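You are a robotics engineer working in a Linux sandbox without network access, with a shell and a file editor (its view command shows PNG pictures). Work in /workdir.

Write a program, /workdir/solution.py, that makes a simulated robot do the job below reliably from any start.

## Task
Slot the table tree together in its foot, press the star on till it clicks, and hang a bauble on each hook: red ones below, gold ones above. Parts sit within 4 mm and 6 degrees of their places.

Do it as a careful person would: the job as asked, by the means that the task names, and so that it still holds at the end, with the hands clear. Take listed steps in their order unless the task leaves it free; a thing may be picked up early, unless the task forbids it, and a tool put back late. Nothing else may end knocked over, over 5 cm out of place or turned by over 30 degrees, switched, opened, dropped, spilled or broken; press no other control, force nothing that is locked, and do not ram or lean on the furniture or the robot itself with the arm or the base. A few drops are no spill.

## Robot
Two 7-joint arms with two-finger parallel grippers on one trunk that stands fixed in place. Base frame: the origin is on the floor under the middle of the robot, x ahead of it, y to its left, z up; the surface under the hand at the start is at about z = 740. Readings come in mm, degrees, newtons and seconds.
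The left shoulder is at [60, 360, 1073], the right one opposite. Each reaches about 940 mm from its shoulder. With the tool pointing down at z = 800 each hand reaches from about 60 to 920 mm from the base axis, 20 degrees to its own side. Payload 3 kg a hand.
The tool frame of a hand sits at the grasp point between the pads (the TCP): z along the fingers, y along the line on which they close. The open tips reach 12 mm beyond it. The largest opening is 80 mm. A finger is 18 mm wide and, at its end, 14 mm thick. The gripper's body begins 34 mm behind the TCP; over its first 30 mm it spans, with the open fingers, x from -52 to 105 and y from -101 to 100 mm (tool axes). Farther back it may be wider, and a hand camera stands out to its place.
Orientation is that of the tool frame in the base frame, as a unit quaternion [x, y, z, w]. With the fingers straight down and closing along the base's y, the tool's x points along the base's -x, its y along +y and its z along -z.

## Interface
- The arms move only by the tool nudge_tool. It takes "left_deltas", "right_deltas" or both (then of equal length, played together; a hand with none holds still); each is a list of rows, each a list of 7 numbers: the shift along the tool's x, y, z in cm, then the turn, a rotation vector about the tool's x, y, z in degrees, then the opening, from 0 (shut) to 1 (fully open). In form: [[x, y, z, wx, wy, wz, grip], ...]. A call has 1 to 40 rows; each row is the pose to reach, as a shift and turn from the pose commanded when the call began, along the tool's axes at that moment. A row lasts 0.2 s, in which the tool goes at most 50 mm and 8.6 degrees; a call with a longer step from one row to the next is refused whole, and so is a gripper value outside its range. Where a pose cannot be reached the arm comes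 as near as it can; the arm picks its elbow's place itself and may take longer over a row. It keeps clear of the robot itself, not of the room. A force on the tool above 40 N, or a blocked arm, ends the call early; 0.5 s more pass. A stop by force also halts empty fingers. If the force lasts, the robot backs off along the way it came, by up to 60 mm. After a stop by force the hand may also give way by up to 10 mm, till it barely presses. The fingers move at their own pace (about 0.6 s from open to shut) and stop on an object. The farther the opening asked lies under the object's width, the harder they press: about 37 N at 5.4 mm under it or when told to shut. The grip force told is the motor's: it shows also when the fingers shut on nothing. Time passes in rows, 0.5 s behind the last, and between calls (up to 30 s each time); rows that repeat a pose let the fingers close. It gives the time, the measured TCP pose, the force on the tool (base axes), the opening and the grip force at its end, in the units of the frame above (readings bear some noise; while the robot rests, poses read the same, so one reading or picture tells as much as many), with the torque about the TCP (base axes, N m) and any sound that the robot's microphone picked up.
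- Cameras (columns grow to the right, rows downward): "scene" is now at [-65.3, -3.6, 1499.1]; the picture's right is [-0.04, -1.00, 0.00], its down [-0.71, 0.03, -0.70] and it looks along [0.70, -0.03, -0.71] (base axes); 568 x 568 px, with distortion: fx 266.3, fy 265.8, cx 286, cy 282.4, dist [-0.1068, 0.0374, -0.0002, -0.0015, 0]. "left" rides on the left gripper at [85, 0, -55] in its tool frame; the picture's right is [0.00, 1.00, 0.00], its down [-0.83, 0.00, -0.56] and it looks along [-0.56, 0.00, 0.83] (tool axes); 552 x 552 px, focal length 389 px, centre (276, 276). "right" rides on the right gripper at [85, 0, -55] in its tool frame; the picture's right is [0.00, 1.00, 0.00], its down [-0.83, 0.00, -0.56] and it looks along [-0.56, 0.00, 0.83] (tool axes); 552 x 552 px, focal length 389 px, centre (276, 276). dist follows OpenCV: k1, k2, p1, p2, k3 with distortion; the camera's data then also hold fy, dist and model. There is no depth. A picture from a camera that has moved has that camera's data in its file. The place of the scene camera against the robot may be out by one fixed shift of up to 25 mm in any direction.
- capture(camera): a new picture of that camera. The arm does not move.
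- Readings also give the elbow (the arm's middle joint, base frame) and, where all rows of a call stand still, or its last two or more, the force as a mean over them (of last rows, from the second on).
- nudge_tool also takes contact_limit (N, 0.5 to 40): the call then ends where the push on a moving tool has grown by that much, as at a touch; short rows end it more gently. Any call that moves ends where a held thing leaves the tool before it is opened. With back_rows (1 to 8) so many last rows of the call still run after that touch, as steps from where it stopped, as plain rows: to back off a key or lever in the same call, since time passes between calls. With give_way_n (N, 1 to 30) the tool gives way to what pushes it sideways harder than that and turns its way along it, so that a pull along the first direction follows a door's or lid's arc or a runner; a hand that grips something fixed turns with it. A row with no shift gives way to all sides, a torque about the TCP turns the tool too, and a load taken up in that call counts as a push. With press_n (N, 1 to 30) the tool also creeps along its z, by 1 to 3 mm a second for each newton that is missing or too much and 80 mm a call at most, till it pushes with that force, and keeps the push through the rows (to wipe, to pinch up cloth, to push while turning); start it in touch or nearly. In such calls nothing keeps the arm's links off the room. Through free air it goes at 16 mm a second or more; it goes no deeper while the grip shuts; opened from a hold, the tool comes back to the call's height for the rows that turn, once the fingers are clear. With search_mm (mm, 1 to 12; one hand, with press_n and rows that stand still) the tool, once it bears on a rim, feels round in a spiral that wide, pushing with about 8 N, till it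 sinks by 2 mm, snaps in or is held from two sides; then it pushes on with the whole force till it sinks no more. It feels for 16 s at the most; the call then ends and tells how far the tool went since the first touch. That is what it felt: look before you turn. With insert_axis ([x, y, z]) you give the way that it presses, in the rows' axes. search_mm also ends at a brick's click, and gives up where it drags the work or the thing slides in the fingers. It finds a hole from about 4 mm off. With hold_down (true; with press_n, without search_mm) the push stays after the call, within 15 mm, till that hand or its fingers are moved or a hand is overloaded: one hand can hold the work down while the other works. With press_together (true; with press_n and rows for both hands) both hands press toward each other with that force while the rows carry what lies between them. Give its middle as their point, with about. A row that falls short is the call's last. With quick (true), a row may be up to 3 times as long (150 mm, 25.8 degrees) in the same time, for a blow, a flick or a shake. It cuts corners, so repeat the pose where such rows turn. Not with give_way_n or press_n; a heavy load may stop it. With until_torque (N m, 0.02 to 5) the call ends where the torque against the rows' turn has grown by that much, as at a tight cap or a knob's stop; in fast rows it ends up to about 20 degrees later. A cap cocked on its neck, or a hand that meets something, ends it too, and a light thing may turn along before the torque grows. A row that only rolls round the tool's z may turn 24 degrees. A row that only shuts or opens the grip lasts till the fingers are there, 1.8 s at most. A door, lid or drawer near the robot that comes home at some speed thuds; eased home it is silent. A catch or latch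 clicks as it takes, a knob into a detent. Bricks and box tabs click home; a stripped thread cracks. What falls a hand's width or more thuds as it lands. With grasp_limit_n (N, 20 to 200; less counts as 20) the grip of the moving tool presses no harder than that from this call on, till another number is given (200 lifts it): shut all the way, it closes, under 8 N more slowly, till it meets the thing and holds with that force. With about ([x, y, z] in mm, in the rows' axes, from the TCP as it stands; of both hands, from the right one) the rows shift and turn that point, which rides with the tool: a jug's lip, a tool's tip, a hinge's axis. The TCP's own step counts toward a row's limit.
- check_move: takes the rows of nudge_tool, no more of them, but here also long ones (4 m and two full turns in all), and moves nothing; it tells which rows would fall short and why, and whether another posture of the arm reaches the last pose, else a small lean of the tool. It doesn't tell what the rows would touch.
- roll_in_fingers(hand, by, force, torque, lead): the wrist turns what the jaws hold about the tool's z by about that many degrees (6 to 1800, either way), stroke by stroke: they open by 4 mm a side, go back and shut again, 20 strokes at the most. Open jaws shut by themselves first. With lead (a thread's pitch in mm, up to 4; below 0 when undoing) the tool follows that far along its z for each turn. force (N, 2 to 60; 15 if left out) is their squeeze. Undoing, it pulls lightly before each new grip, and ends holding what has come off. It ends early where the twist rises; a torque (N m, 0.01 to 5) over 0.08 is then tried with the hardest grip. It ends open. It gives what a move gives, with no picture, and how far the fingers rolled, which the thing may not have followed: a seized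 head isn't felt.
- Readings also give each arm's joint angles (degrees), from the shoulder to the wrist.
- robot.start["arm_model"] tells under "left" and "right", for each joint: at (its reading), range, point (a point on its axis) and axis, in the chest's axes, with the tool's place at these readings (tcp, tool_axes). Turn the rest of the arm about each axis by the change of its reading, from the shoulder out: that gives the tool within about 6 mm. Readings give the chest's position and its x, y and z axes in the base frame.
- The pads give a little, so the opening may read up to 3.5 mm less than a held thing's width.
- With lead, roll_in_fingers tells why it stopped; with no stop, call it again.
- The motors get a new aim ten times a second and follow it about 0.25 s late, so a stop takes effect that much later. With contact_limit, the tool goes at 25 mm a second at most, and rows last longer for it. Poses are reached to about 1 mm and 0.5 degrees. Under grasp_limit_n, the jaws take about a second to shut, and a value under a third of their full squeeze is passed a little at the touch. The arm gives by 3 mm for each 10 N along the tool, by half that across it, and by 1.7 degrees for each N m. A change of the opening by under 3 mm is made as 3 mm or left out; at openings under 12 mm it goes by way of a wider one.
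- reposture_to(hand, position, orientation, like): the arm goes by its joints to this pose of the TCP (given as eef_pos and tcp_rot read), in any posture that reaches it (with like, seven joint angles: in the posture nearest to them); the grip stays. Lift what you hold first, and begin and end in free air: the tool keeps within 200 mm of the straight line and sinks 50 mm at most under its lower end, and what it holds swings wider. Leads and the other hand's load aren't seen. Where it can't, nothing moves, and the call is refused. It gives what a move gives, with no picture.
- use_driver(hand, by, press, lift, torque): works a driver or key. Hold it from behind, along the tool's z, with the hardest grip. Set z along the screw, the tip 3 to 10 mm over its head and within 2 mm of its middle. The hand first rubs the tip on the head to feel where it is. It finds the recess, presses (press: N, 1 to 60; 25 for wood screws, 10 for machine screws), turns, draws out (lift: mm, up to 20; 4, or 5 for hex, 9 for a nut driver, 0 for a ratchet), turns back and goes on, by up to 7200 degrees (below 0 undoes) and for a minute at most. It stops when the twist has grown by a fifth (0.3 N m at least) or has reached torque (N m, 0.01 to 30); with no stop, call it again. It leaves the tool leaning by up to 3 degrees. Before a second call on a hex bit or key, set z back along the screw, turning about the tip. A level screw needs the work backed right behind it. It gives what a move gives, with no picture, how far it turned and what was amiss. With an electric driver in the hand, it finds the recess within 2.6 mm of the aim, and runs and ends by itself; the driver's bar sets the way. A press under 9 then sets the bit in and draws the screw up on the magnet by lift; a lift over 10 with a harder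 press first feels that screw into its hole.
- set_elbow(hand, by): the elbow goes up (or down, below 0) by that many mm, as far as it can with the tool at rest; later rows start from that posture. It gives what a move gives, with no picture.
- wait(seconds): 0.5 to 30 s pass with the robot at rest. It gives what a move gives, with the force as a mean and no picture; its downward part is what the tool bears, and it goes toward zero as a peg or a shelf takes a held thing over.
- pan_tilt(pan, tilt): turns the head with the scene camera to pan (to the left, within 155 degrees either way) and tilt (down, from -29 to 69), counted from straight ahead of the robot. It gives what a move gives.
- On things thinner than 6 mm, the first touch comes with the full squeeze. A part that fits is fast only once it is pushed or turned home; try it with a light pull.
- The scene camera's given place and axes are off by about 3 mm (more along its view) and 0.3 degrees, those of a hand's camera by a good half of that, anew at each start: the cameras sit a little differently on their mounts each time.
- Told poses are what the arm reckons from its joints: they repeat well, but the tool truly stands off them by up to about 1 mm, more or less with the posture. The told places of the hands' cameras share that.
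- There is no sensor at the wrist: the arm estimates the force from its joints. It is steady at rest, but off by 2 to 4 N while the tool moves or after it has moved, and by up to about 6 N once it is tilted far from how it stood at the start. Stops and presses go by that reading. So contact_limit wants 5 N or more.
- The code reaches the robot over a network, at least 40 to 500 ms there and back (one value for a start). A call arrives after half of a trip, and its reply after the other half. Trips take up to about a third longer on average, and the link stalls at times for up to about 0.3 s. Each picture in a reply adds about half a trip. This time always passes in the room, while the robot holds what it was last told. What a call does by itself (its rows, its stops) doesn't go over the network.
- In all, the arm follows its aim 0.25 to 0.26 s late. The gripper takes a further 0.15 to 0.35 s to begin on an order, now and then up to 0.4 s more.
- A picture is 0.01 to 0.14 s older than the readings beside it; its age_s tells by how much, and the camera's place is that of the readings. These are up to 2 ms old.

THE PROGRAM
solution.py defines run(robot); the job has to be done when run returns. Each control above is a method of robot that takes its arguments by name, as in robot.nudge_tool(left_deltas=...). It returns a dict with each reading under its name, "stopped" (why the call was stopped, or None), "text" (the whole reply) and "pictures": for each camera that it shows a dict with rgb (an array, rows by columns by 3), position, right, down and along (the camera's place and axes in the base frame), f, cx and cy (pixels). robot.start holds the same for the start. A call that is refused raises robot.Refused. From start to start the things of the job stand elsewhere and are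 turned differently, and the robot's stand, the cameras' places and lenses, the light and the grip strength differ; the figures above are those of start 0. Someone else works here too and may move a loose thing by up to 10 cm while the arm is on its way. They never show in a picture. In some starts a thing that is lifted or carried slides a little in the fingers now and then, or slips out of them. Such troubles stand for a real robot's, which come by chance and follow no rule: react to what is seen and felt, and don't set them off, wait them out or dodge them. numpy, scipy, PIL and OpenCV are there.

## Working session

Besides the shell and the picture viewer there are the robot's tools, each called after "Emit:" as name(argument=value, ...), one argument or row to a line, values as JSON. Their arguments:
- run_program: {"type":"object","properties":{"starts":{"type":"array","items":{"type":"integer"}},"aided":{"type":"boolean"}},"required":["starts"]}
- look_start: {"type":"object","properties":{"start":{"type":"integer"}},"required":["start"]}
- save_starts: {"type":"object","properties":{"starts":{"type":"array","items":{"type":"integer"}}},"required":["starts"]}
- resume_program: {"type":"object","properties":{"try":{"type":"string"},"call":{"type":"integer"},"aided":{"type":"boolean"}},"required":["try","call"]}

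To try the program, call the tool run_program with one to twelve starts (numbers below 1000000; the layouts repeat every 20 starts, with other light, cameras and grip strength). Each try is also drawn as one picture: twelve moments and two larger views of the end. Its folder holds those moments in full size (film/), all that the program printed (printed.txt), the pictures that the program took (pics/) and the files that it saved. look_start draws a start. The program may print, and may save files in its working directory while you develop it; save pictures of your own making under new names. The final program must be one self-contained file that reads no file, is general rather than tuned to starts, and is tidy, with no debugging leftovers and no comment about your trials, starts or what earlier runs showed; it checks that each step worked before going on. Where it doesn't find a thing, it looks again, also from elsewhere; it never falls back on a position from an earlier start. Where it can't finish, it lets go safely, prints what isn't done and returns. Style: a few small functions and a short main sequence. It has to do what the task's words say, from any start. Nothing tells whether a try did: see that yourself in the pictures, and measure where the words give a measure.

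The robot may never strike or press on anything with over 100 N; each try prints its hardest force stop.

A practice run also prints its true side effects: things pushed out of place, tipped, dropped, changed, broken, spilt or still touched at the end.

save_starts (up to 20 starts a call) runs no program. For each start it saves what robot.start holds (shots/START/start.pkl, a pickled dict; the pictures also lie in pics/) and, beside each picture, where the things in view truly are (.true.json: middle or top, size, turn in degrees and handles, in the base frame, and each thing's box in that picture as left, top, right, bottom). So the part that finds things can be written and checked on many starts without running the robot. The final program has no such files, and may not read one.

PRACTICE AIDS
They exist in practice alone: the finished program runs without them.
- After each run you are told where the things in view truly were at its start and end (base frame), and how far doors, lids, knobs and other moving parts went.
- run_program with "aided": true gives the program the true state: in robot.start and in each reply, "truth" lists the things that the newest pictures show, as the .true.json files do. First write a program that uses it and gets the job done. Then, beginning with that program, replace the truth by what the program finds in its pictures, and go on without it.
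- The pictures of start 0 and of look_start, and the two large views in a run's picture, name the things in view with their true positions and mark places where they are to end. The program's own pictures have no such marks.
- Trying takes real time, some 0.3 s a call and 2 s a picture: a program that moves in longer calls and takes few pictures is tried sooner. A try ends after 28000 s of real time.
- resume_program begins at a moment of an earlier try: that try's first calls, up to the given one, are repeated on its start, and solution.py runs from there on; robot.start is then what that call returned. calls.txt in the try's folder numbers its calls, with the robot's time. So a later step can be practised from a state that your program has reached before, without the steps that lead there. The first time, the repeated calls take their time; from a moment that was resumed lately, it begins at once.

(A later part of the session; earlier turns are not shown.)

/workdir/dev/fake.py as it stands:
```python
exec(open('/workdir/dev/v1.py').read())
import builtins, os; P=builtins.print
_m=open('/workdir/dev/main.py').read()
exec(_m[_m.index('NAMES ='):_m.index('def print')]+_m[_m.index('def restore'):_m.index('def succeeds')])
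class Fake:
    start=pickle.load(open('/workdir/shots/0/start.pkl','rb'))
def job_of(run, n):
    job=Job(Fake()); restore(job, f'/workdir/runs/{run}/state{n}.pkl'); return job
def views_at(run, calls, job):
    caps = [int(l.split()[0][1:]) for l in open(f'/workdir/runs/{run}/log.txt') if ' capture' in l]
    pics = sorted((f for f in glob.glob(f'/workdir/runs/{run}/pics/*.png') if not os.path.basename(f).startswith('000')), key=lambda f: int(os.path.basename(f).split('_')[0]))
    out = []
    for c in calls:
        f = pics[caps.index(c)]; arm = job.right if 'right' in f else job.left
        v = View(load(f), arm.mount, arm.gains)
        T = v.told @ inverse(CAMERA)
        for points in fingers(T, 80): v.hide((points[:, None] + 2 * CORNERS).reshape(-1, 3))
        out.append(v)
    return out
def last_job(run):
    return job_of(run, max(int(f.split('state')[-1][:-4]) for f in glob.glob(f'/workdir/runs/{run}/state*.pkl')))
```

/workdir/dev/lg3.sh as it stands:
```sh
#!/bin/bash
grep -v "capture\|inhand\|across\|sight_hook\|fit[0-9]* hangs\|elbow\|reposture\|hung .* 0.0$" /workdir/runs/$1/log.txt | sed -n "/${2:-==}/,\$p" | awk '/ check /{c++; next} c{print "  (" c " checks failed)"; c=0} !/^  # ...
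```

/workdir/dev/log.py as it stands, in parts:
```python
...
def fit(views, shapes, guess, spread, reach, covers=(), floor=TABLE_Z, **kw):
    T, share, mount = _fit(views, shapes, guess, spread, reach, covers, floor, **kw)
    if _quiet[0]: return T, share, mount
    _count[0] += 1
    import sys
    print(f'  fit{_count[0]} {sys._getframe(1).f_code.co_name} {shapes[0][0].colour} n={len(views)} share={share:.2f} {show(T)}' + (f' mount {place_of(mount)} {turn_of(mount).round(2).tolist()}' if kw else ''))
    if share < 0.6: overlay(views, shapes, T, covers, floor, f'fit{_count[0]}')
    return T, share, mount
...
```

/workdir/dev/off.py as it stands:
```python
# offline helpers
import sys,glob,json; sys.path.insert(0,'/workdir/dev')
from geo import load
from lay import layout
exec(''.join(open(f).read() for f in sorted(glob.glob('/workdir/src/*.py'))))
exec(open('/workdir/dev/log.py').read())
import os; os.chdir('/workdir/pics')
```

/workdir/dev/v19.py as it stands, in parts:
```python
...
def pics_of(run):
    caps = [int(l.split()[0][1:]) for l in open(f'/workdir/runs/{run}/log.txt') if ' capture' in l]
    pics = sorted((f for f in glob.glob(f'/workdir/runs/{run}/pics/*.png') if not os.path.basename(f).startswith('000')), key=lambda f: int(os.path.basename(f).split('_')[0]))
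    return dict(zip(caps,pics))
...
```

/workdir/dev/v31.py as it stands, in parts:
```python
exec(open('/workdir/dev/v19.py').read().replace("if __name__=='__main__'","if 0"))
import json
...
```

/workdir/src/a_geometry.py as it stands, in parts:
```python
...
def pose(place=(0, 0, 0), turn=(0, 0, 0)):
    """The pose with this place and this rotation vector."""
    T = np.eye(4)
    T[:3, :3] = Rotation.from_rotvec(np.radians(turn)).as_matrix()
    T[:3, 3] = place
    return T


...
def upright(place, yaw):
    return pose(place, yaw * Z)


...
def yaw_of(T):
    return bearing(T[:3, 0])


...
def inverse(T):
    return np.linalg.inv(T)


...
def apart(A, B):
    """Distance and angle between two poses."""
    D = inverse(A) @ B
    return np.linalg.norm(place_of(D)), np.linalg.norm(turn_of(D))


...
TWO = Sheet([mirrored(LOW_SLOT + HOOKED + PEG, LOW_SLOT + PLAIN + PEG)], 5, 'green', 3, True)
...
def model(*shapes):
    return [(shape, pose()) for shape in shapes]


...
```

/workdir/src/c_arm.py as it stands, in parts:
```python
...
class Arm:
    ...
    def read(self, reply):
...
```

```bash
cd /workdir && ls runs | tail -12 && dev/lg3.sh 094_start343 "== press_star" 170 | head -70
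```

```text
086_start130
086_start131
086_start132
086_start140
094_start131
094_start304
094_start307
094_start342
094_start343
094_start378
094_start412
094_start418
== press_star [] call 382 t 716.5
 TRUE 
 tree 0.93 [754. 4 747] -130.5
 fit17 find_star gold n=2 share=0.02 [ 496 -159 756. ] yaw -120 tilt [-0 0]
 fit18 find_star gold n=2 share=0.00 [755 3 949] yaw -12 tilt [ 0. -0.]
 r[425. -39. 763.]y58t1 r[ 365. -144. 761.]y-121t2 r[ 448. -123. 764.]y62t2 g[395. -92. 764.]y57t1 g[ 418. -175. 764.]y-126t127 g[477. -71. 765.]y112t94
 spot_anyhow 0.55 [ 507 -179 765] yaw -97 tilt [10 31]
 r[ 448. -122. 762.]y60t4 g[ 416. -176. 765.]y-18t127 g[477. -70. 765.]y124t116
 r[ 446. -120. 763.]y62t6 g[ 415. -174. 765.]y22t97 g[475. -77. 772.]y25t118
 spot_anyhow 0.59 [ 500. -177 774] yaw 65 tilt [119 -0]
 r[ 446. -124. 767.]y61t4 r[ 364. -147. 767.]y62t1 r[424. -42. 767.]y60t1 g[476. -72. 767.]y61t1 g[ 416. -176. 766.]y58t1 g[394. -94. 767.]y56t1
 fit19 take gold n=1 share=0.76 [ 500 -177 773] yaw 65 tilt [119 -0]
 #423 GRIP right w=44 t=796 p=[534, -193, 765]
 #427 t=811 r 21 {'contact_limit': 6} p=[609, 92, 757] w=44 touch
 fit20 find_star gold n=2 share=0.62 [647 92 748] yaw -90 tilt [93 0]
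 r[ 446. -124. 767.]y-120t4 r[ 364. -147. 767.]y-119t0 r[424. -42. 767.]y61t1 g[476. -72. 767.]y-119t1 g[394. -94. 767.]y-123t1 g[ 416. -176. 767.]y61t1
 fit21 take gold n=1 share=0.71 [646 91 748] yaw 89 tilt [-93 -0]
 #450 GRIP right w=0 t=856 p=[600, 91, 755]
press_star: the grasp missed
 tree 0.92 [753 4 747] -130.5
 fit22 find_star gold n=2 share=0.00 [ 497 -154 756. ] yaw -120 tilt [0. 0.]
 fit23 find_star gold n=2 share=0.02 [756 4. 950] yaw -10 tilt [ 0. -0.]
 r[425. -39. 763.]y59t0 r[ 365. -145. 761.]y59t1 r[ 448. -123. 763.]y-119t2 g[395. -93. 765.]y60t2 g[477. -71. 765.]y-66t94 g[ 418. -175. 763.]y-121t127
 spot_anyhow 0.42 [627 71 794] yaw 102 tilt [111 0]
 
 
 spot_anyhow 0.55 [664 135 747] yaw -109 tilt [-91 -0. ]
 r[ 446. -124. 767.]y-119t3 r[ 364. -146. 767.]y-118t1 r[424. -42. 767.]y60t0 g[394. -94. 767.]y59t1 g[476. -72. 767.]y-119t1 g[ 416. -176. 767.]y-122t1
press_star: the hand has no room to pick it up
 tree 0.92 [753 4 747] -130.5
 fit24 find_star gold n=2 share=0.00 [ 497 -154 756. ] yaw -120 tilt [0. 0.]
 fit25 find_star gold n=2 share=0.04 [751 8 949] yaw -12 tilt [ 0. -0.]
 r[425. -39. 763.]y-121t1 r[ 365. -144. 761.]y59t2 r[ 448. -123. 764.]y-119t1 g[477. -71. 765.]y115t94 g[395. -92. 764.]y60t1 g[ 417. -175. 764.]y62t128
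 spot_anyhow 0.64 [651 52 790] yaw -174 tilt [105 -0]
 
 
 spot_anyhow 0.54 [664 135 747] yaw -110 tilt [-90. -0.]
 r[ 363. -147. 767.]y63t1 r[ 445. -125. 768.]y60t3 r[423. -43. 767.]y59t0 g[ 416. -176. 767.]y55t2 g[393. -94. 767.]y-123t1 g[476. -72. 768.]y-119t2
press_star: the hand has no room to pick it up
 tree 0.91 [753 4 747] -130.6
 fit26 find_star gold n=2 share=0.00 [ 497 -154 756. ] yaw -120 tilt [0. 0.]
 fit27 find_star gold n=2 share=0.02 [755 8 949] yaw -12 tilt [0. 0.]
 r[425. -39. 763.]y58t1 r[ 365. -145. 761.]y60t2 r[ 448. -122. 763.]y-119t3 g[478. -70. 764.]y113t94 g[395. -92. 764.]y62t1 g[ 418. -175. 764.]y50t2
 spot_anyhow 0.44 [650. 103 772] yaw 92 tilt [107 -0]
 
 
 spot_anyhow 0.49 [664 136 748] yaw -110 tilt [-90 -0. ]
 r[ 446. -124. 768.]y-118t4 r[ 364. -147. 768.]y-117t1 r[423. -43. 768.]y58t0 g[476. -72. 768.]y-120t3 g[ 416. -176. 767.]y57t1 g[394. -95. 768.]y62t1
press_star: the hand has no room to pick it up
 tree 0.91 [754. 4 747] -130.5
 fit28 find_star gold n=2 share=0.00 [ 497 -154 756. ] yaw -120 tilt [0. 0.]
 fit29 find_star gold n=2 share=0.03 [756 3 949] yaw -12 tilt [0. 0.]
 r[425. -39. 763.]y59t1 r[ 365. -144. 761.]y-121t1 r[ 448. -122. 763.]y-123t4 g[477. -71. 765.]y-68t94 g[395. -92. 763.]y56t1 g[ 417. -175. 764.]y52t3
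 spot_anyhow 0.48 [650 94. 776] yaw 100 tilt [114 1. ]
 
 
 spot_anyhow 0.54 [664 136. 747] yaw 70 tilt [90 -0. ]
 r[ 364. -146. 767.]y62t1 r[ 446. -124. 767.]y-118t3 r[424. -42. 767.]y-120t0 g[394. -94. 767.]y57t2 g[ 416. -176. 767.]y-118t2 g[476. -72. 768.]y59t2
press_star: the hand has no room to pick it up
 tree 0.91 [753 4 746] -130.5
 fit30 find_star gold n=2 share=0.00 [ 497 -154 756. ] yaw -120 tilt [0. 0.]
 fit31 find_star gold n=2 share=0.02 [756 3 949] yaw -11 tilt [0. 0.]
 r[425. -39. 763.]y-120t1 r[ 365. -144. 761.]y58t2 r[ 448. -122. 763.]y-122t4 g[394. -93. 765.]y59t1 g[477. -70. 765.]y61t1 g[ 417. -175. 764.]y136t131
 spot_anyhow 0.59 [652 91 777. ] yaw 144 tilt [-56 -22]
 
 
 spot_anyhow 0.53 [663 134 750] yaw 73 tilt [95 -0]
 r[ 446. -125. 768.]y-119t4 r[ 363. -147. 767.]y-118t1 r[423. -43. 767.]y-119t1 g[ 416. -176. 766.]y57t1 g[475. -72. 767.]y-120t3 g[393. -95. 767.]y59t1
press_star: the hand has no room to pick it up
== clear_hands [] call 682 t 1305.5
```

```bash
cd /workdir && cat runs/094_start412/printed.txt; dev/lg3.sh 094_start412 "== hang" 150 | grep -v "^ fit\|^ tree" | head -110
```

```text
hang_bauble: stopped in row 6 (right hand): the held thing left the tool; the commanded pose is now the measur
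hang_bauble: the grasp missed
hang_bauble: the grasp missed
hang_bauble: stopped (right hand): the held thing left the tool; the commanded pose is now the measured one
The tree is done.
== hang_bauble ['far', 'red'] call 191 t 294.8
 TRUE 
 OFF far red 2 None
 r[476. -83. 766.]y-134t1 r[390. -84. 766.]y-137t1 r[474. 2. 766.]y45t1 g[432. -41. 766.]y-135t1 g[517. -40. 766.]y47t1 g[ 433. -126. 766.]y45t2
 #213 GRIP right w=8 t=325 p=[701, -39, 983]
 r[476. -83. 765.]y45t1 r[391. -84. 765.]y46t1 r[474. 2. 765.]y-133t3 g[ 433. -127. 766.]y45t1 g[432. -41. 766.]y48t1 g[518. -40. 766.]y-134t1
 #235 GRIP right w=18 t=366 p=[388, -86, 792]
 OFF far red 2 [-0 -0 0]
== hang_bauble ['far', 'gold'] call 258 t 395.6
 TRUE [z795 r77 y-2 t1]
 OFF far gold 2 None
 r[475. -83. 766.]y46t1 r[474. 2. 766.]y-135t1 g[432. -41. 766.]y46t1 g[517. -41. 766.]y-135t1 g[ 433. -126. 766.]y39t1
 r[475. -84. 765.]y46t1 r[474. 2. 765.]y-135t1 g[432. -41. 765.]y-132t2 g[ 433. -127. 766.]y47t1 g[517. -41. 766.]y-134t2
 #283 GRIP right w=18 t=433 p=[431, -129, 793]
 OFF far gold 2 [ 1 -0 -0]
== hang_bauble ['left', 'red'] call 300 t 455.0
 TRUE [z795 r77 y-2 t1] [z855 r61 y-1 t1]
 OFF left red 2 None
 r[476. -83. 766.]y-135t1 r[475. 2. 766.]y-134t1 g[432. -41. 766.]y-135t1 g[517. -40. 766.]y46t1
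 #321 GRIP right w=8 t=483 p=[704, -40, 984]
 r[474. 2. 766.]y-135t1 r[475. -83. 766.]y-136t1 g[517. -40. 766.]y46t0 g[432. -41. 766.]y44t1
 #344 GRIP right w=18 t=522 p=[472, -86, 793]
 OFF left red 2 [-0 0 0]
== hang_bauble ['left', 'gold'] call 363 t 547.1
 TRUE [z795 r77 y0 t1] [z795 r77 y0 t1] [z855 r61 y0 t1]
 OFF left gold 2 None
 r[475. 2. 765.]y-135t1 g[518. -40. 766.]y-134t1 g[433. -41. 766.]y-135t1
 r[474. 1. 766.]y-135t1 g[432. -42. 767.]y-137t2 g[517. -41. 767.]y-132t0
 #391 GRIP right w=18 t=585 p=[429, -45, 793]
 OFF left gold 2 [0 0 0]
== hang_bauble ['near', 'red'] call 409 t 608.8
 TRUE [z795 r77 y0 t1] [z855 r62 y0 t1] [z795 r77 y0 t1] [z855 r61 y0 t1]
 OFF near red 2 None
 r[475. 2. 765.]y46t1 g[518. -40. 766.]y-134t1
 #431 GRIP right w=8 t=638 p=[703, -39, 983]
 r[474. 2. 765.]y46t0 g[517. -40. 766.]y45t2
 #453 GRIP right w=18 t=674 p=[471, -0, 792]
 OFF near red 2 [1 0 0]
== hang_bauble ['near', 'gold'] call 472 t 699.7
 TRUE [z795 r75 y0 t1] [z795 r78 y0 t1] [z855 r62 y0 t1] [z795 r77 y0 t1] [z855 r62 y0 t1]
 OFF near gold 2 None
 g[517. -40. 766.]y-134t1
 g[517. -40. 766.]y-138t1
 #502 GRIP right w=18 t=739 p=[514, -42, 794]
 #505 t=742 r 7 p=[587, -75, 889] w=0 heard: thud | stopped in row 6 (right hand): the held thing left the tool; 
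hang_bauble: stopped in row 6 (right hand): the held thing left the tool; 
 OFF near gold 2 None
 
 g[628. -38. 766.]y-26t114
 g[631. -36. 755.]y162t106
 #545 GRIP right w=8 t=812 p=[704, -41, 982]
 
 g[629. -38. 762.]y-22t115 g[977. 31. 768.]y72t113
 g[633. -37. 752.]y-11t99
 #577 GRIP right w=44 t=861 p=[631, -36, 757]
hang_bauble: the grasp missed
 OFF near gold 2 None
 
 g[632. -43. 763.]y-26t111 g[977. 32. 769.]y67t113
 g[636. -43. 752.]y-17t102
 #621 GRIP right w=44 t=923 p=[634, -43, 755]
hang_bauble: the grasp missed
 OFF near gold 2 None
 
 g[635. -49. 767.]y-41t117 g[977. 30. 768.]y51t101
 g[639. -49. 752.]y147t107
 #665 GRIP right w=26 t=986 p=[633, -49, 758]
 #669 t=999 r 21 {'contact_limit': 6} p=[388, -90, 774] w=26 touch
 g[390. -84. 766.]y-150t101
 g[390. -85. 766.]y-150t101
 #691 GRIP right w=24 t=1031 p=[388, -83, 770]
 g[ 433. -126. 766.]y6t73
 g[ 434. -126. 766.]y9t74
 #718 t=1077 r 9 {'contact_limit': 10} p=[432, -128, 770] w=41 stopped in row 9 (right hand): the force on the tool passed its limit at 40 N (the read
 #719 GRIP right w=24 t=1079 p=[432, -128, 770]
 g[ 434. -127. 765.]y-14t47
 g[ 434. -127. 765.]y58t15
 #743 GRIP right w=18 t=1121 p=[438, -130, 793]
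 (2 checks failed)
hang_bauble: stopped (right hand): the held thing left the tool; 
 OFF near gold 2 None
 g[415. -32. 769.]y-38t95
 g[416. -32. 768.]y-37t99
 #788 GRIP right w=24 t=1184 p=[414, -33, 771]
 #792 t=1195 r 22 {'contact_limit': 6} p=[433, -123, 771] w=24 touch
 g[ 434. -127. 766.]y-6t41
 g[ 434. -127. 766.]y180t42
 #814 GRIP right w=24 t=1226 p=[433, -128, 770]
 g[391. -85. 766.]y10t13
 g[391. -85. 765.]y16t13
 #839 GRIP right w=18 t=1267 p=[390, -90, 792]
 OFF near gold 2 [ 1 2. -0]
== right_tree [] call 863 t 1300.4
 TRUE [z795 r76 y-1 t1] [z795 r77 y0 t1] [z855 r62 y0 t1] [z856 r62 y-2 t5] [z795 r77 y1 t1] [z855 r61 y1 t1]
== check_baubles [] call 869 t 1307.2
 TRUE [z795 r76 y-1 t1] [z795 r77 y0 t1] [z855 r62 y0 t1] [z856 r62 y-2 t5] [z795 r77 y1 t1] [z855 r61 y1 t1]
 OFF far red 1 [-0 -0 -1]
 OFF far gold 1 [ 1 -0 -1]
 OFF left red 1 [-0 -0 -2]
 OFF left gold 1 [-0. -0 -0]
 OFF near red 1 [-0. 0 -1]
 OFF near gold 1 [-0 1 -1]
== clear_hands [] call 880 t 1323.6
 TRUE [z795 r76 y-1 t1] [z795 r77 y0 t1] [z855 r62 y0 t1] [z856 r62 y-2 t5] [z795 r77 y1 t1] [z855 r61 y1 t1]
The tree is done.
```

```bash
cd /workdir && grep -n "#57[0-9] \|#71[4-9] \|#72[0-4] " runs/094_start412/log.txt | cut -c1-260; ls runs/094_start412/pics | wc -l; ls runs/094_start412/pics | tail -5; grep -n "#44[6-9] \|#45[0-2] " runs/094_start343/log.txt | cut -c1-220
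```

```text
597:  #573 t=855.9 r 21  p=[621.6, -40.6, 815.8] F=[-1.3, 1.2, 0.1] w=79.4 q=[35, 35, -5, 113, 4, 22, 7] 
598:  #574 capture {'camera': 'right'}
600:  #575 t=857.4 r 3  p=[632.2, -37.9, 791.4] F=[-1.5, -1.3, 1.7] w=79.4 q=[42, 40, -12, 108, 6, 24, 27] 
601:  #576 t=859.6 r 8 {'contact_limit': 10} p=[631.9, -36.3, 756.9] F=[0.4, -0.1, 1.9] w=79.4 q=[42, 45, -11, 106, 7, 21, 27] 
602:  #577 GRIP right w=44.4 t=861.8 p=[631.5, -36.1, 757.1]
603:  #577 t=861.8 r 4  p=[631.5, -36.1, 757.1] F=[-0.1, -0.6, 2.7] w=44.4 q=[42, 45, -11, 107, 7, 21, 27] 
604:  #578 t=863.9 r 4  p=[631.5, -36.1, 757.1] F=[-0.1, -0.6, 2.7] w=80.0 q=[42, 45, -11, 107, 7, 21, 27] 
605:  #579 t=865.2 r 3  p=[623.3, -36.3, 801.1] F=[0.6, -0.2, 1.6] w=80.0 q=[43, 38, -13, 110, 6, 23, 27] 
721:  #715 t=1073.2 r 20  p=[417.7, -141.5, 826.0] F=[0.4, -1.3, 2.6] w=42.0 q=[2, 14, 30, 162, 12, -14, -23] 
722:  #716 capture {'camera': 'right'}
724:  #717 t=1074.7 r 3  p=[432.4, -127.2, 805.2] F=[-1.9, -2.5, 1.5] w=42.0 q=[-8, 22, 34, 157, -5, -10, -34] 
725:  #718 t=1077.2 r 9 {'contact_limit': 10} p=[432.9, -128.9, 770.4] F=[-0.2, -1.2, 0.8] w=41.9 q=[-1, 28, 26, 154, -3, -16, -37] stopped in row 9 (right hand): the force on the tool passed its limit at 40 N (the readings are from after the stop); the comman
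726:  #719 GRIP right w=24.5 t=1079.0 p=[432.6, -128.8, 770.4]
727:  #719 t=1079.0 r 4  p=[432.6, -128.8, 770.4] F=[-0.3, -1.3, 1.6] w=24.5 q=[-1, 28, 26, 154, -3, -16, -37] 
728:  #720 t=1080.6 r 5  p=[432.3, -128.9, 829.9] F=[-0.3, -1.1, -1.2] w=24.5 q=[-19, 17, 43, 158, -8, -6, -31] 
729:  #722 t=1084.7 r 16  p=[434.7, -123.3, 813.1] F=[-1.0, 0.7, 4.3] w=24.5 q=[-1, 34, 44, 125, -53, 75, -10] 
730:  #723 t=1089.5 r 21 {'contact_limit': 6} p=[433.8, -123.9, 771.8] F=[-0.8, 0.5, 1.4] w=24.5 q=[2, 40, 40, 123, -56, 74, -7] 
731:  #724 t=1091.3 r 4  p=[433.8, -123.9, 771.8] F=[-0.8, 0.4, 1.4] w=40.6 q=[2, 40, 40, 123, -56, 74, -7] 
374
929_right.png
935_left.json
935_left.png
938_left.json
938_left.png
400:  #446 t=848.7 r 24  p=[558.1, 107.7, 793.5] F=[2.3, 0.8, 0.2] w=61.9 q=[55, 46, -6, 99, -72, 44, -49] 
401:  #447 capture {'camera': 'right'}
403:  #448 t=851.1 r 4  p=[600.7, 93.8, 789.9] F=[1.1, 0.6, -1.3] w=61.9 q=[51, 46, -11, 99, -93, 24, -48] 
404:  #449 t=853.8 r 9 {'contact_limit': 10} p=[601.0, 92.9, 756.1] F=[1.0, 0.7, 2.4] w=61.9 q=[52, 51, -11, 96, -96, 25, -43] 
405:  #450 GRIP right w=0.0 t=856.3 p=[600.7, 91.9, 755.6]
406:  #450 t=856.3 r 4  p=[600.7, 91.9, 755.6] F=[-0.4, -1.9, 3.2] w=0.0 q=[52, 51, -11, 96, -97, 25, -43] 
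407:  #451 t=858.6 r 4  p=[600.3, 94.3, 756.0] F=[0.3, 2.5, 2.6] w=61.4 q=[52, 51, -11, 96, -96, 25, -43] 
408:  #452 t=860.3 r 4  p=[567.3, 91.8, 784.5] F=[1.3, 0.1, -1.3] w=61.6 q=[55, 44, -12, 104, -96, 26, -42] 
```

```bash
cd /workdir && cat dev/v19.py | head -40; cat dev/sab.py; head -5 runs/094_start412/calls.txt
```

```text
exec(open('/workdir/dev/fake.py').read())
import re
def pics_of(run):
    caps = [int(l.split()[0][1:]) for l in open(f'/workdir/runs/{run}/log.txt') if ' capture' in l]
    pics = sorted((f for f in glob.glob(f'/workdir/runs/{run}/pics/*.png') if not os.path.basename(f).startswith('000')), key=lambda f: int(os.path.basename(f).split('_')[0]))
    return dict(zip(caps,pics))
if __name__=='__main__':
  for run in sorted(os.path.basename(r) for r in glob.glob('/workdir/runs/08[01]*')):
    L=open(f'/workdir/runs/{run}/log.txt').read().splitlines(); pics=pics_of(run); job=last_job(run); out=[]
    for i,l in enumerate(L):
        m=re.search(r'sight_hook (gold|red)',l)
        if not m: continue
        v=View(load(pics[int(L[i-1].split()[0][1:])]), job.right.mount); T=v.told@inverse(CAMERA)
        for points in fingers(T, 18.5): v.hide((points[:, None] + 2 * CORNERS).reshape(-1, 3))
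        ring=T@inverse(RING_GRASP)@pose(BALL_DROP*Z)
        shapes=[(s, pose(-BALL_DROP*Z)@loc) for s,loc in bauble_model(m[1])]
        seen,share,_=max((fit([v],shapes,ring@pose(turn=t*Y),(1.5,1,2,5,8,0),5) for t in (0,-15,15)),key=lambda f:f[1])
        D=inverse(ring)@seen
        out.append(f'{m[1][0]} {share:.2f} {place_of(D).round(1)[[0,2]].tolist()} p{turn_of(D)[1]:.0f} top{carry(D,7.5*Z)[0]:.1f}')
    if out: P(run[4:], ' | '.join(out))
import os, sys
_rng = np.random.default_rng(int.from_bytes(os.urandom(4), 'little'))
SAB = dict(SAB_PLAN(_rng))   # (taker, n) -> (push number, fraction)
_push, _take, _st = Arm.push, Arm.take, {'n': {}, 'k': 0, 'plan': None}
def take(self, thing, shapes, grasp, opening, width, *a, **k):
    _take(self, thing, shapes, grasp, opening, width, *a, **k)
    who = sys._getframe(1).f_code.co_name
    if who == 'take_half': who = NAMES[shapes[0][0]]
    _st['n'][who] = _st['n'].get(who, 0) + 1
    _st['k'], _st['plan'] = 0, SAB.get((who, _st['n'][who]))
def push(self, *ways, **kw):
    if self.held is not None and self.opening == 0 and _st['plan'] and apart(self.pose, ways[-1])[0] > 10:
        _st['k'] += 1
        if _st['k'] == _st['plan'][0]:
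            poses = between(self.pose, ways, kw.get('step', 40), kw.get('turn', 8))[:36]; frac = _st['plan'][1]; _st['plan'] = None
            n = int(len(poses) * frac); poses = (poses + [poses[-1]] * 4)[:n + 4]
            rows = self.rows(poses)
            for row in rows[self.side + '_deltas'][n:]: row[6] = (self.width + 9) / 80
            T = poses[min(n + 2, len(poses) - 1)] @ self.held
            self.read(self.robot.nudge_tool(**rows))
            print(f'DROP: {self.robot.step} call {self.robot.n} from {place_of(T)}')
            self.held = None; self.opening = self.width
            _push(self, shifted(self.pose, 30 * Z), stay=2); self.jaws(0)
            return 'the held thing left the tool'
    return _push(self, *ways, **kw)
Arm.push, Arm.take = push, take
1 0.1 s check_move
2 3.0 s nudge_tool
3 3.1 s check_move
4 5.8 s nudge_tool
5 5.9 s capture
```

```bash
cd /workdir && cat > /tmp/m.py <<'E'
exec(open('/workdir/dev/v19.py').read().replace("if __name__=='__main__'","if 0"))
import sys
def mont(items,out,k=1):
    ims=[]
    for run,n in items:
        p=pics_of(run); im=cv2.imread(p[n]); cv2.putText(im,f'{run[-3:]} #{n}',(5,20),0,0.6,(255,255,255),2); ims.append(im)
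    while len(ims)%3: ims.append(np.zeros_like(ims[0]))
    cv2.imwrite(out,cv2.resize(np.vstack([np.hstack(ims[i:i+3]) for i in range(0,len(ims),3)]),None,fx=k,fy=k))
if __name__=='__main__':
    run=sys.argv[1]; caps=sorted(pics_of(run))
    mont([(run,min(caps,key=lambda c:abs(c-int(a)))) for a in sys.argv[2:]],'/tmp/m.png',0.85)
E
cp /tmp/m.py dev/m.py; python dev/m.py 094_start412 574 618 662 716 728 740
```

```text
(no output)
```

View /tmp/m.png

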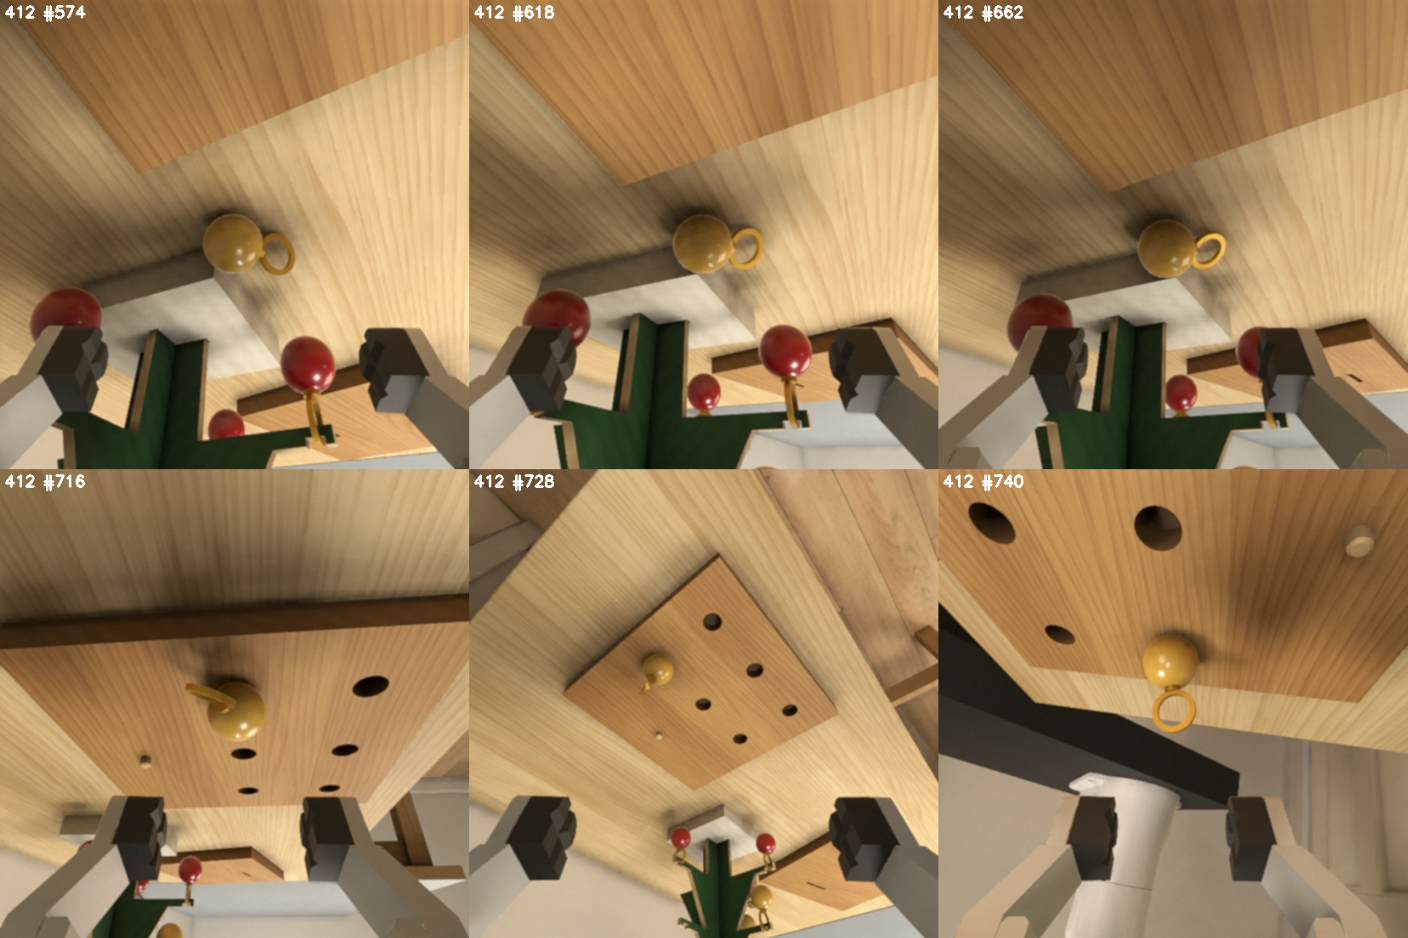

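```bash
cd /workdir && python dev/m.py 094_start343 420 433 436 447 492 495; grep -n "capture" runs/094_start343/log.txt | awk '{print $2}' | tr '\n' ' ' | cut -c1-1200
```

```text
#5 #8 #11 #14 #17 #20 #23 #26 #31 #34 #37 #40 #43 #46 #49 #53 #63 #66 #83 #86 #89 #92 #108 #154 #167 #170 #184 #187 #197 #200 #203 #207 #227 #230 #233 #237 #251 #267 #294 #334 #346 #349 #372 #375 #385 #388 #391 #394 #397 #400 #403 #406 #409 #412 #415 #420 #432 #435 #438 #442 #447 #467 #470 #473 #476 #479 #482 #485 #488 #491 #494 #497 #512 #516 #519 #522 #525 #528 #531 #534 #537 #540 #543 #558 #562 #565 #568 #571 #574 #577 #580 #583 #586 #589 #604 #607 #610 #613 #616 #619 #622 #625 #628 #631 #634 #650 #654 #657 #661 #664 #667 #670 #673 #676 #679 #682 
```

View /tmp/m.png

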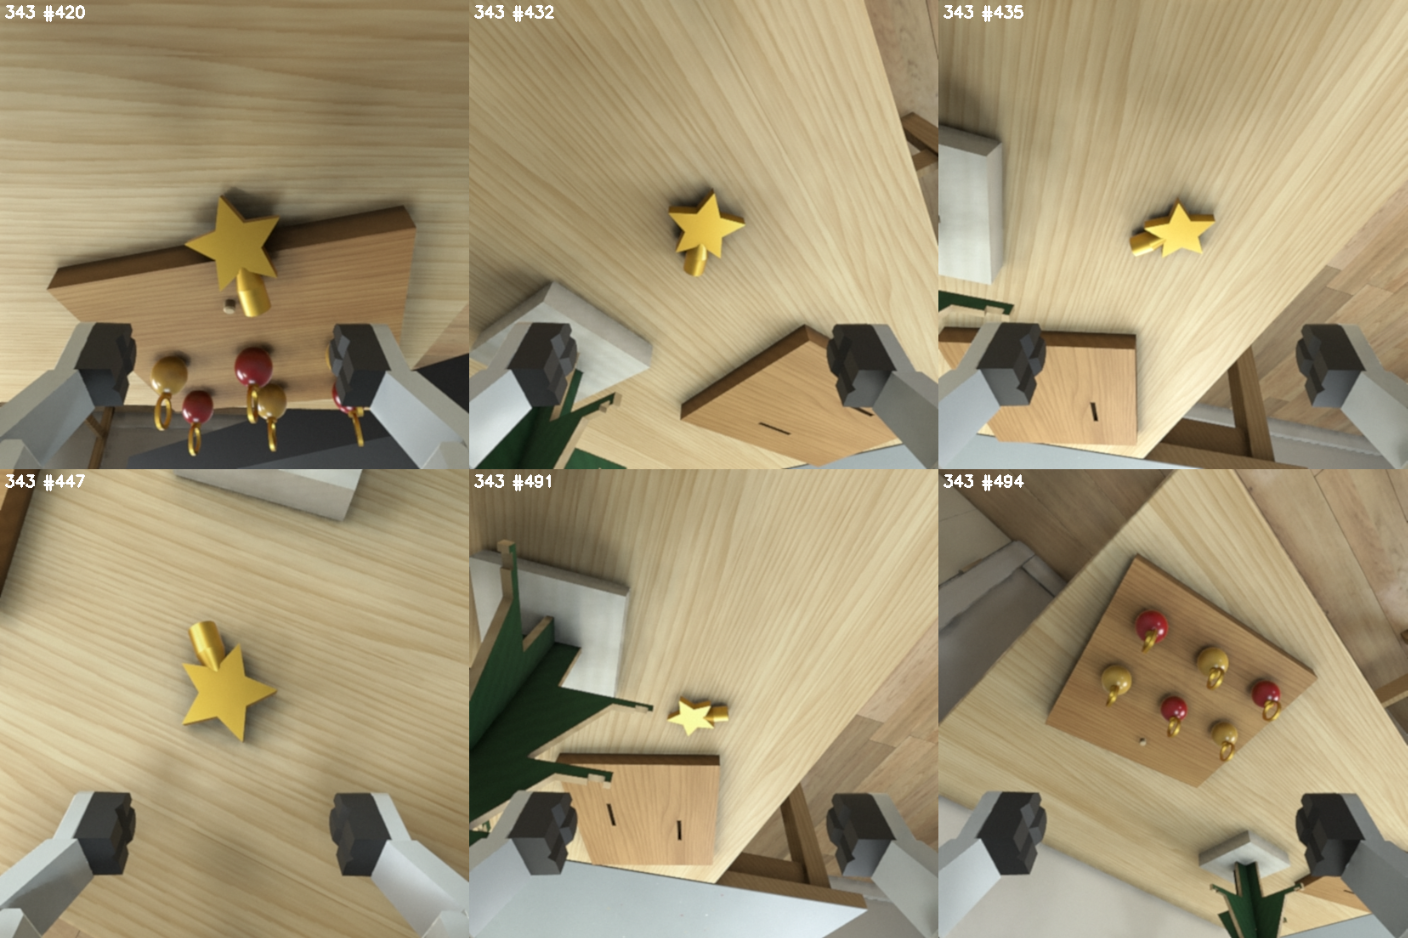

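```bash
cd /workdir && dev/lg3.sh 094_start343 "== slot" 170 | head -64 | grep -v "^ tree"; python dev/m.py 094_start343 267 294 334 154 251 108
```

```text
== slot_half ['four'] call 40 t 65.2
 TRUE 
 fit5 take green n=1 share=0.70 [846 214 743] yaw -116 tilt [ 0. -0.]
 #56 GRIP left w=4 t=94 p=[837, 198, 919]
 fit6 note_slip green n=1 share=0.95 [617 83 970] yaw 150 tilt [ -0 -15]
 slip left [0. 0. 0.] [ 0. 0 -0. ]
 fit7 sight_foot white n=1 share=1.00 [754 6. 745] yaw -130 tilt [0. 0.]
 #68 t=122 l 34 p=[672, 52, 1145] w=0 heard: thud | stopped in row 22 (left hand): the held thing left the tool; 
slot_half: stopped in row 22 (left hand): the held thing left the tool; 
 fit_halves 0.68 two [789 278 744] yaw -116 tilt [ 0 -0. ]
 fit_halves 0.70 two [790 278 744] yaw -116 tilt [0 0]
 spot_anyhow 0.64 [673. -85 754. ] yaw 92 tilt [-79 0]
 fit_halves 0.00 two [788 278 743] yaw -116 tilt [0. 0.]
 fit_halves 0.00 two [788 278 743] yaw -116 tilt [0. 0.]
 spot_anyhow 0.86 [675 -91 744] yaw 94 tilt [-82 -4]
 (10 checks failed)
 fit8 take green n=1 share=0.64 [675 -91. 745. ] yaw 94 tilt [-82 -4]
 #111 GRIP right w=42 t=204 p=[630, -96, 759]
 (31 checks failed)
 fit9 note_slip green n=1 share=0.90 [ 461 -14 1085] yaw -8 tilt [-80 -42]
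 slip right [ 0. -0. 0.] [0. 0. 0.]
 #157 GRIP left w=4 t=255 p=[491, 161, 1105]
 fit10 note_slip green n=1 share=0.96 [656 60 966] yaw 149 tilt [-0 0]
 slip left [-0. 0. 0.] [ 0. -0 0. ]
 fit11 sight_foot white n=1 share=1.00 [754 5 745] yaw -130 tilt [0. 0.]
 (1 checks failed)
 #179 t=311 l 19 {'contact_limit': 7} p=[743, -7, 928] w=4 touch
== slot_half ['two'] call 194 t 335.5
 TRUE 
 fit_halves 0.88 two [788 278 744] yaw -116 tilt [0 0. ]
 fit_halves 0.74 two [788 278 744] yaw 63 tilt [-0 -0. ]
 fit_halves 0.58 two [789 279. 744] yaw -116 tilt [ 0 -0. ]
 fit_halves 0.74 two [788 278 744] yaw 63 tilt [-0 -0. ]
 fit_halves 0.88 two [788 278 744] yaw -116 tilt [0 0. ]
 fit_halves 0.74 two [788 278 744] yaw 63 tilt [-0 -0. ]
 fit12 take green n=1 share=0.69 [788 277 744. ] yaw -116 tilt [0 0. ]
 #210 GRIP left w=4 t=361 p=[779, 260, 919]
 #212 t=364 l 6 p=[762, 244, 1019] w=0 stopped in row 4 (left hand): the held thing left the tool; 
slot_half: stopped in row 4 (left hand): the held thing left the tool; 
 spot_anyhow 0.77 [791 265. 753] yaw -110 tilt [-89 0. ]
 spot_anyhow 0.73 [788 264 757] yaw -110 tilt [-90. -0.]
 fit13 take green n=1 share=0.86 [789. 264 758] yaw -110 tilt [-90. -0.]
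 #240 GRIP left w=6 t=428 p=[828, 174, 770]
 fit14 note_slip green n=1 share=0.68 [ 563 66 1030] yaw 109 tilt [-54 16]
 slip left [ 0. 0. -0.] [-0. -0 0. ]
 #254 GRIP right w=4 t=467 p=[510, 21, 1085]
 (1 checks failed)
slot_half: the half does not show in the hand
slot_half: the half does not show in the hand
 (9 checks failed)
 fit15 note_slip green n=1 share=0.78 [ 560 186 1064] yaw 130 tilt [-73. 23]
 slip right [0. 0. 0.] [ 0. -0 0. ]
 #337 GRIP left w=4 t=619 p=[402, 105, 1097]
 fit16 note_slip green n=1 share=0.93 [657 57 968] yaw 150 tilt [0 0]
```

View /tmp/m.png

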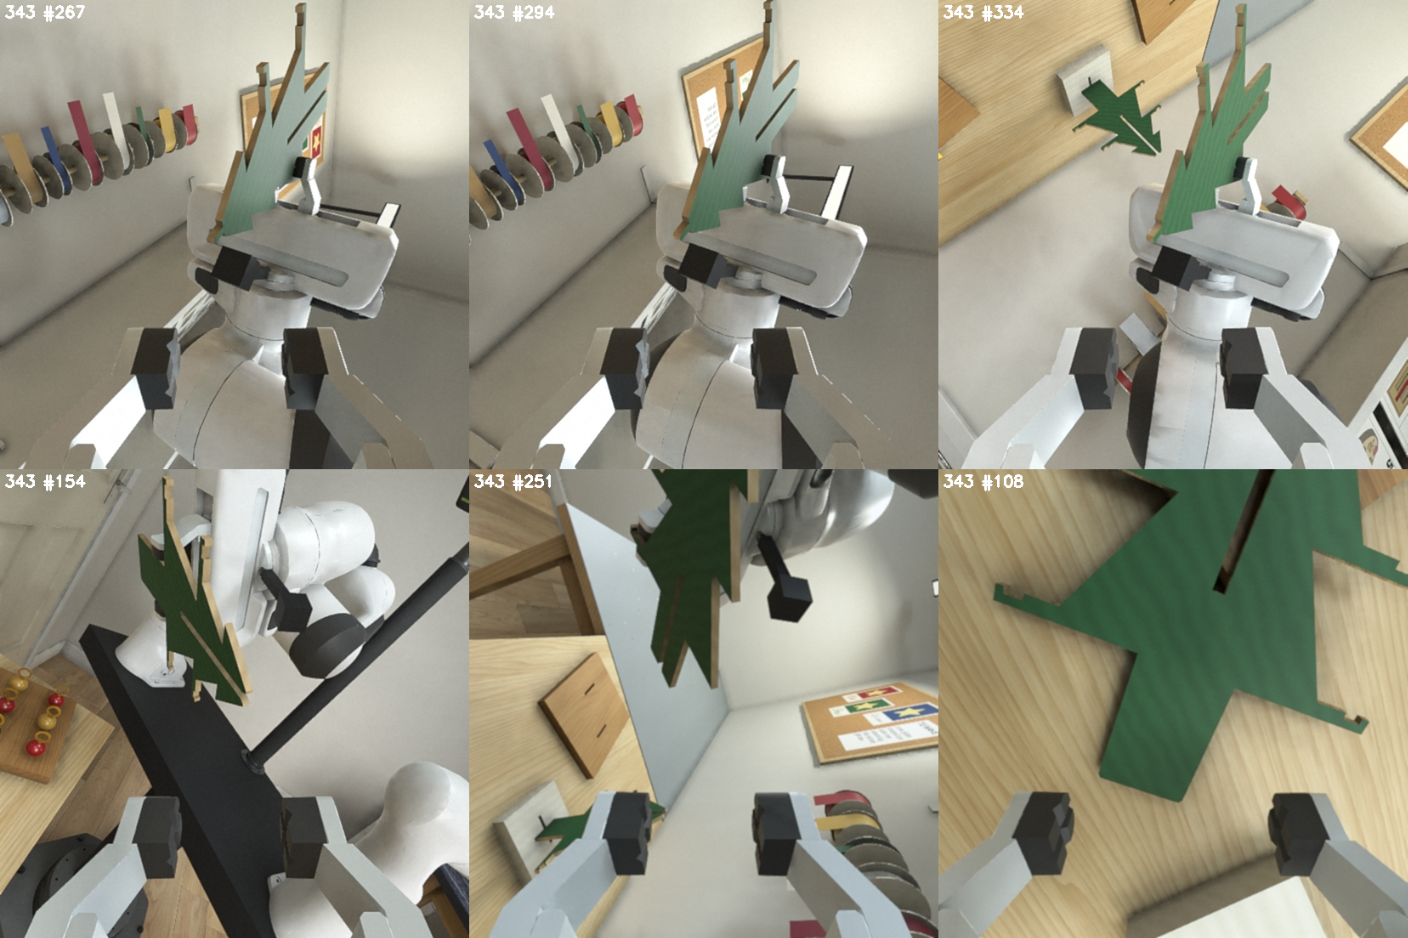

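```bash
cd /workdir && cat dev/fake.py | head -40; grep -n "#26[3-7] \|#29[0-4] \|#33[0-4] \|#25[3-4] " runs/094_start343/log.txt | cut -c1-200; python - <<'E'
import cv2,numpy as np
exec(open('/workdir/dev/v19.py').read().replace("if __name__=='__main__'","if 0"))
p=pics_of('094_start343')
im=cv2.imread(p[267])[...,::-1].astype(float)
for x,y in ((355,100),(345,130),(320,180),(290,230),(400,130),(290,130),(365,120)):
    c=im[y-1:y+2,x-1:x+2].mean((0,1)); l=np.log(c+8); P((x,y),c.round(),round(l[0]-l[1],2),round(l[1]-l[2],2))
E
```

```text
exec(open('/workdir/dev/v1.py').read())
import builtins, os; P=builtins.print
_m=open('/workdir/dev/main.py').read()
exec(_m[_m.index('NAMES ='):_m.index('def print')]+_m[_m.index('def restore'):_m.index('def succeeds')])
class Fake:
    start=pickle.load(open('/workdir/shots/0/start.pkl','rb'))
def job_of(run, n):
    job=Job(Fake()); restore(job, f'/workdir/runs/{run}/state{n}.pkl'); return job
def views_at(run, calls, job):
    caps = [int(l.split()[0][1:]) for l in open(f'/workdir/runs/{run}/log.txt') if ' capture' in l]
    pics = sorted((f for f in glob.glob(f'/workdir/runs/{run}/pics/*.png') if not os.path.basename(f).startswith('000')), key=lambda f: int(os.path.basename(f).split('_')[0]))
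    out = []
    for c in calls:
        f = pics[caps.index(c)]; arm = job.right if 'right' in f else job.left
        v = View(load(f), arm.mount, arm.gains)
        T = v.told @ inverse(CAMERA)
        for points in fingers(T, 80): v.hide((points[:, None] + 2 * CORNERS).reshape(-1, 3))
        out.append(v)
    return out
def last_job(run):
    return job_of(run, max(int(f.split('state')[-1][:-4]) for f in glob.glob(f'/workdir/runs/{run}/state*.pkl')))
242:  #253 t=465.7 r 28 {'contact_limit': 10} p=[510.4, 21.8, 1085.7] F=[0.9, 1.7, -1.4] w=32.0 q=[32, -3, 3, 131, 83, 37, 2] 
243:  #254 GRIP right w=4.9 t=467.8 p=[510.6, 21.8, 1085.9]
244:  #254 t=467.8 r 4  p=[510.6, 21.8, 1085.9] F=[1.4, 2.2, -0.7] w=4.9 q=[32, -3, 3, 131, 84, 37, 2] 
250:  #265 t=490.1 r 30  p=[494.2, 113.2, 1121.8] F=[0.0, 0.2, -0.6] w=4.9 q=[25, 8, 22, 106, 3, 53, 3] 
251:  #266 t=495.4 l 22  p=[285.4, 10.3, 1101.0] F=[-1.2, 0.9, 0.3] w=33.0 q=[0, -85, 83, 156, -3, 37, 81] 
252:  #267 capture {'camera': 'left'}
268:  #292 t=543.8 r 30  p=[480.8, 127.7, 1125.1] F=[0.2, 0.7, -1.0] w=4.9 q=[29, 5, 20, 111, 9, 44, -5] 
269:  #293 t=549.1 l 22  p=[281.2, 12.0, 1083.0] F=[-1.1, 0.7, 1.2] w=33.0 q=[-1, -85, 87, 153, -8, 44, 84] 
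270:  #294 capture {'camera': 'left'}
295:  #332 t=603.1 r 30  p=[517.7, 116.5, 1102.9] F=[1.7, 2.2, -1.5] w=4.9 q=[35, 9, 3, 114, 75, 48, -20] 
296:  #333 t=607.2 l 16  p=[291.9, 100.9, 1164.4] F=[-1.5, 2.0, -1.4] w=33.0 q=[24, -69, 39, 167, -14, 38, 11] 
297:  #334 capture {'camera': 'left'}
(355, 100) [163. 177. 166.] -0.08 0.06
(345, 130) [159. 174. 164.] -0.08 0.06
(320, 180) [143. 161. 148.] -0.11 0.08
(290, 230) [117. 140. 122.] -0.17 0.13
(400, 130) [205. 200. 180.] 0.02 0.1
(290, 130) [186. 152. 106.] 0.19 0.34
(365, 120) [165. 181. 170.] -0.09 0.06
```

```bash
cd /workdir && cat dev/v1.py | head; python - <<'E'
exec(open('/workdir/dev/v19.py').read().replace("if __name__=='__main__'","if 0"))
run='094_start343'; job=last_job(run)
vs=views_at(run,[267,294,334],job)
T=upright((560,186,1064),130)
import re
l=[l for l in open(f'runs/{run}/log.txt') if 'fit15 ' in l][0]; P(l)
# recover by brute force
best=None
for rz in range(-30,31,3):
    G=upright((560.5,186.5,1064.5),130.5)@pose(turn=(-73.5,23.5,rz))
    if abs(yaw_of(G)-130.5)<3:
        r=fit([vs[2]],model(TWO),G,(3,3,3,3,3,3),8)
        if best is None or r[1]>best[1]: best=r
P(best[1]); rel=inverse(vs[2].pose)@best[0]
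for v in vs:
    P('old',fit([v],model(TWO),v.pose@rel,(4,3,4,1,4,1),10)[1])
    r,g,b=cv2.split(np.log(v.raw*np.float32(job.left.gains)+8))
    v.tinged['green']=(r-g<0.1)&(np.maximum(g-b,2*g-r-b)>0.1)
    f=fit([v],model(TWO),v.pose@rel,(4,3,4,1,4,1),10); P('new',f[1],apart(f[0],v.pose@rel))
E
```

```text
exec(open('/workdir/dev/off.py').read())
import pickle, time
_quiet[0] = 1
def views_of(run, nums, side='right'):
    st = pickle.load(open(sorted(glob.glob(f'/workdir/runs/{run}/state*.pkl'), key=lambda f: len(f))[-1], 'rb'))
    return [View(load(f'/workdir/runs/{run}/pics/{n:03d}_{side}.png'), st['mounts'][side == 'right']) for n in nums]
def crop(views, shapes, T, r=40, n=130):
    out = []
    for v in views:
        c = v.project(place_of(T)); k = n / (2 * r * v.scale(place_of(T)))Traceback (most recent call last):
  File "<stdin>", line 6, in <module>
FileNotFoundError: [Errno 2] No such file or directory: 'runs/094_start343/log.txt'
```

```bash
cd /workdir && python - <<'E'
exec(open('/workdir/dev/v19.py').read().replace("if __name__=='__main__'","if 0"))
run='094_start343'; job=last_job(run)
vs=views_at(run,[267,294,334],job)
best=None
for rz in range(-30,31,3):
    G=upright((560.5,186.5,1064.5),130.5)@pose(turn=(-73.5,23.5,rz))
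    if abs(yaw_of(G)-130.5)<3:
        r=fit([vs[2]],model(TWO),G,(3,3,3,3,3,3),8)
        if best is None or r[1]>best[1]: best=r
P(best[1]); rel=inverse(vs[2].pose)@best[0]
for v in vs:
    P('old',fit([v],model(TWO),v.pose@rel,(4,3,4,1,4,1),10)[1])
    r,g,b=cv2.split(np.log(v.raw*np.float32(job.left.gains)+8))
    v.tinged['green']=(r-g<0.1)&(np.maximum(g-b,2*g-r-b)>0.1)
    f=fit([v],model(TWO),v.pose@rel,(4,3,4,1,4,1),10); P('new',f[1],apart(f[0],v.pose@rel))
E
```

```text
0.7774294670846394
old 0.1724137931034483
new 0.4025157232704403 (np.float64(4.64188957781083), np.float64(1.2102151402131092))
old 0.2857142857142857
new 0.3333333333333333 (np.float64(6.227477308225783), np.float64(1.1268978259702949))
old 0.774294670846395
new 0.7962382445141066 (np.float64(0.04627850615379763), np.float64(0.0026600130474307717))
```

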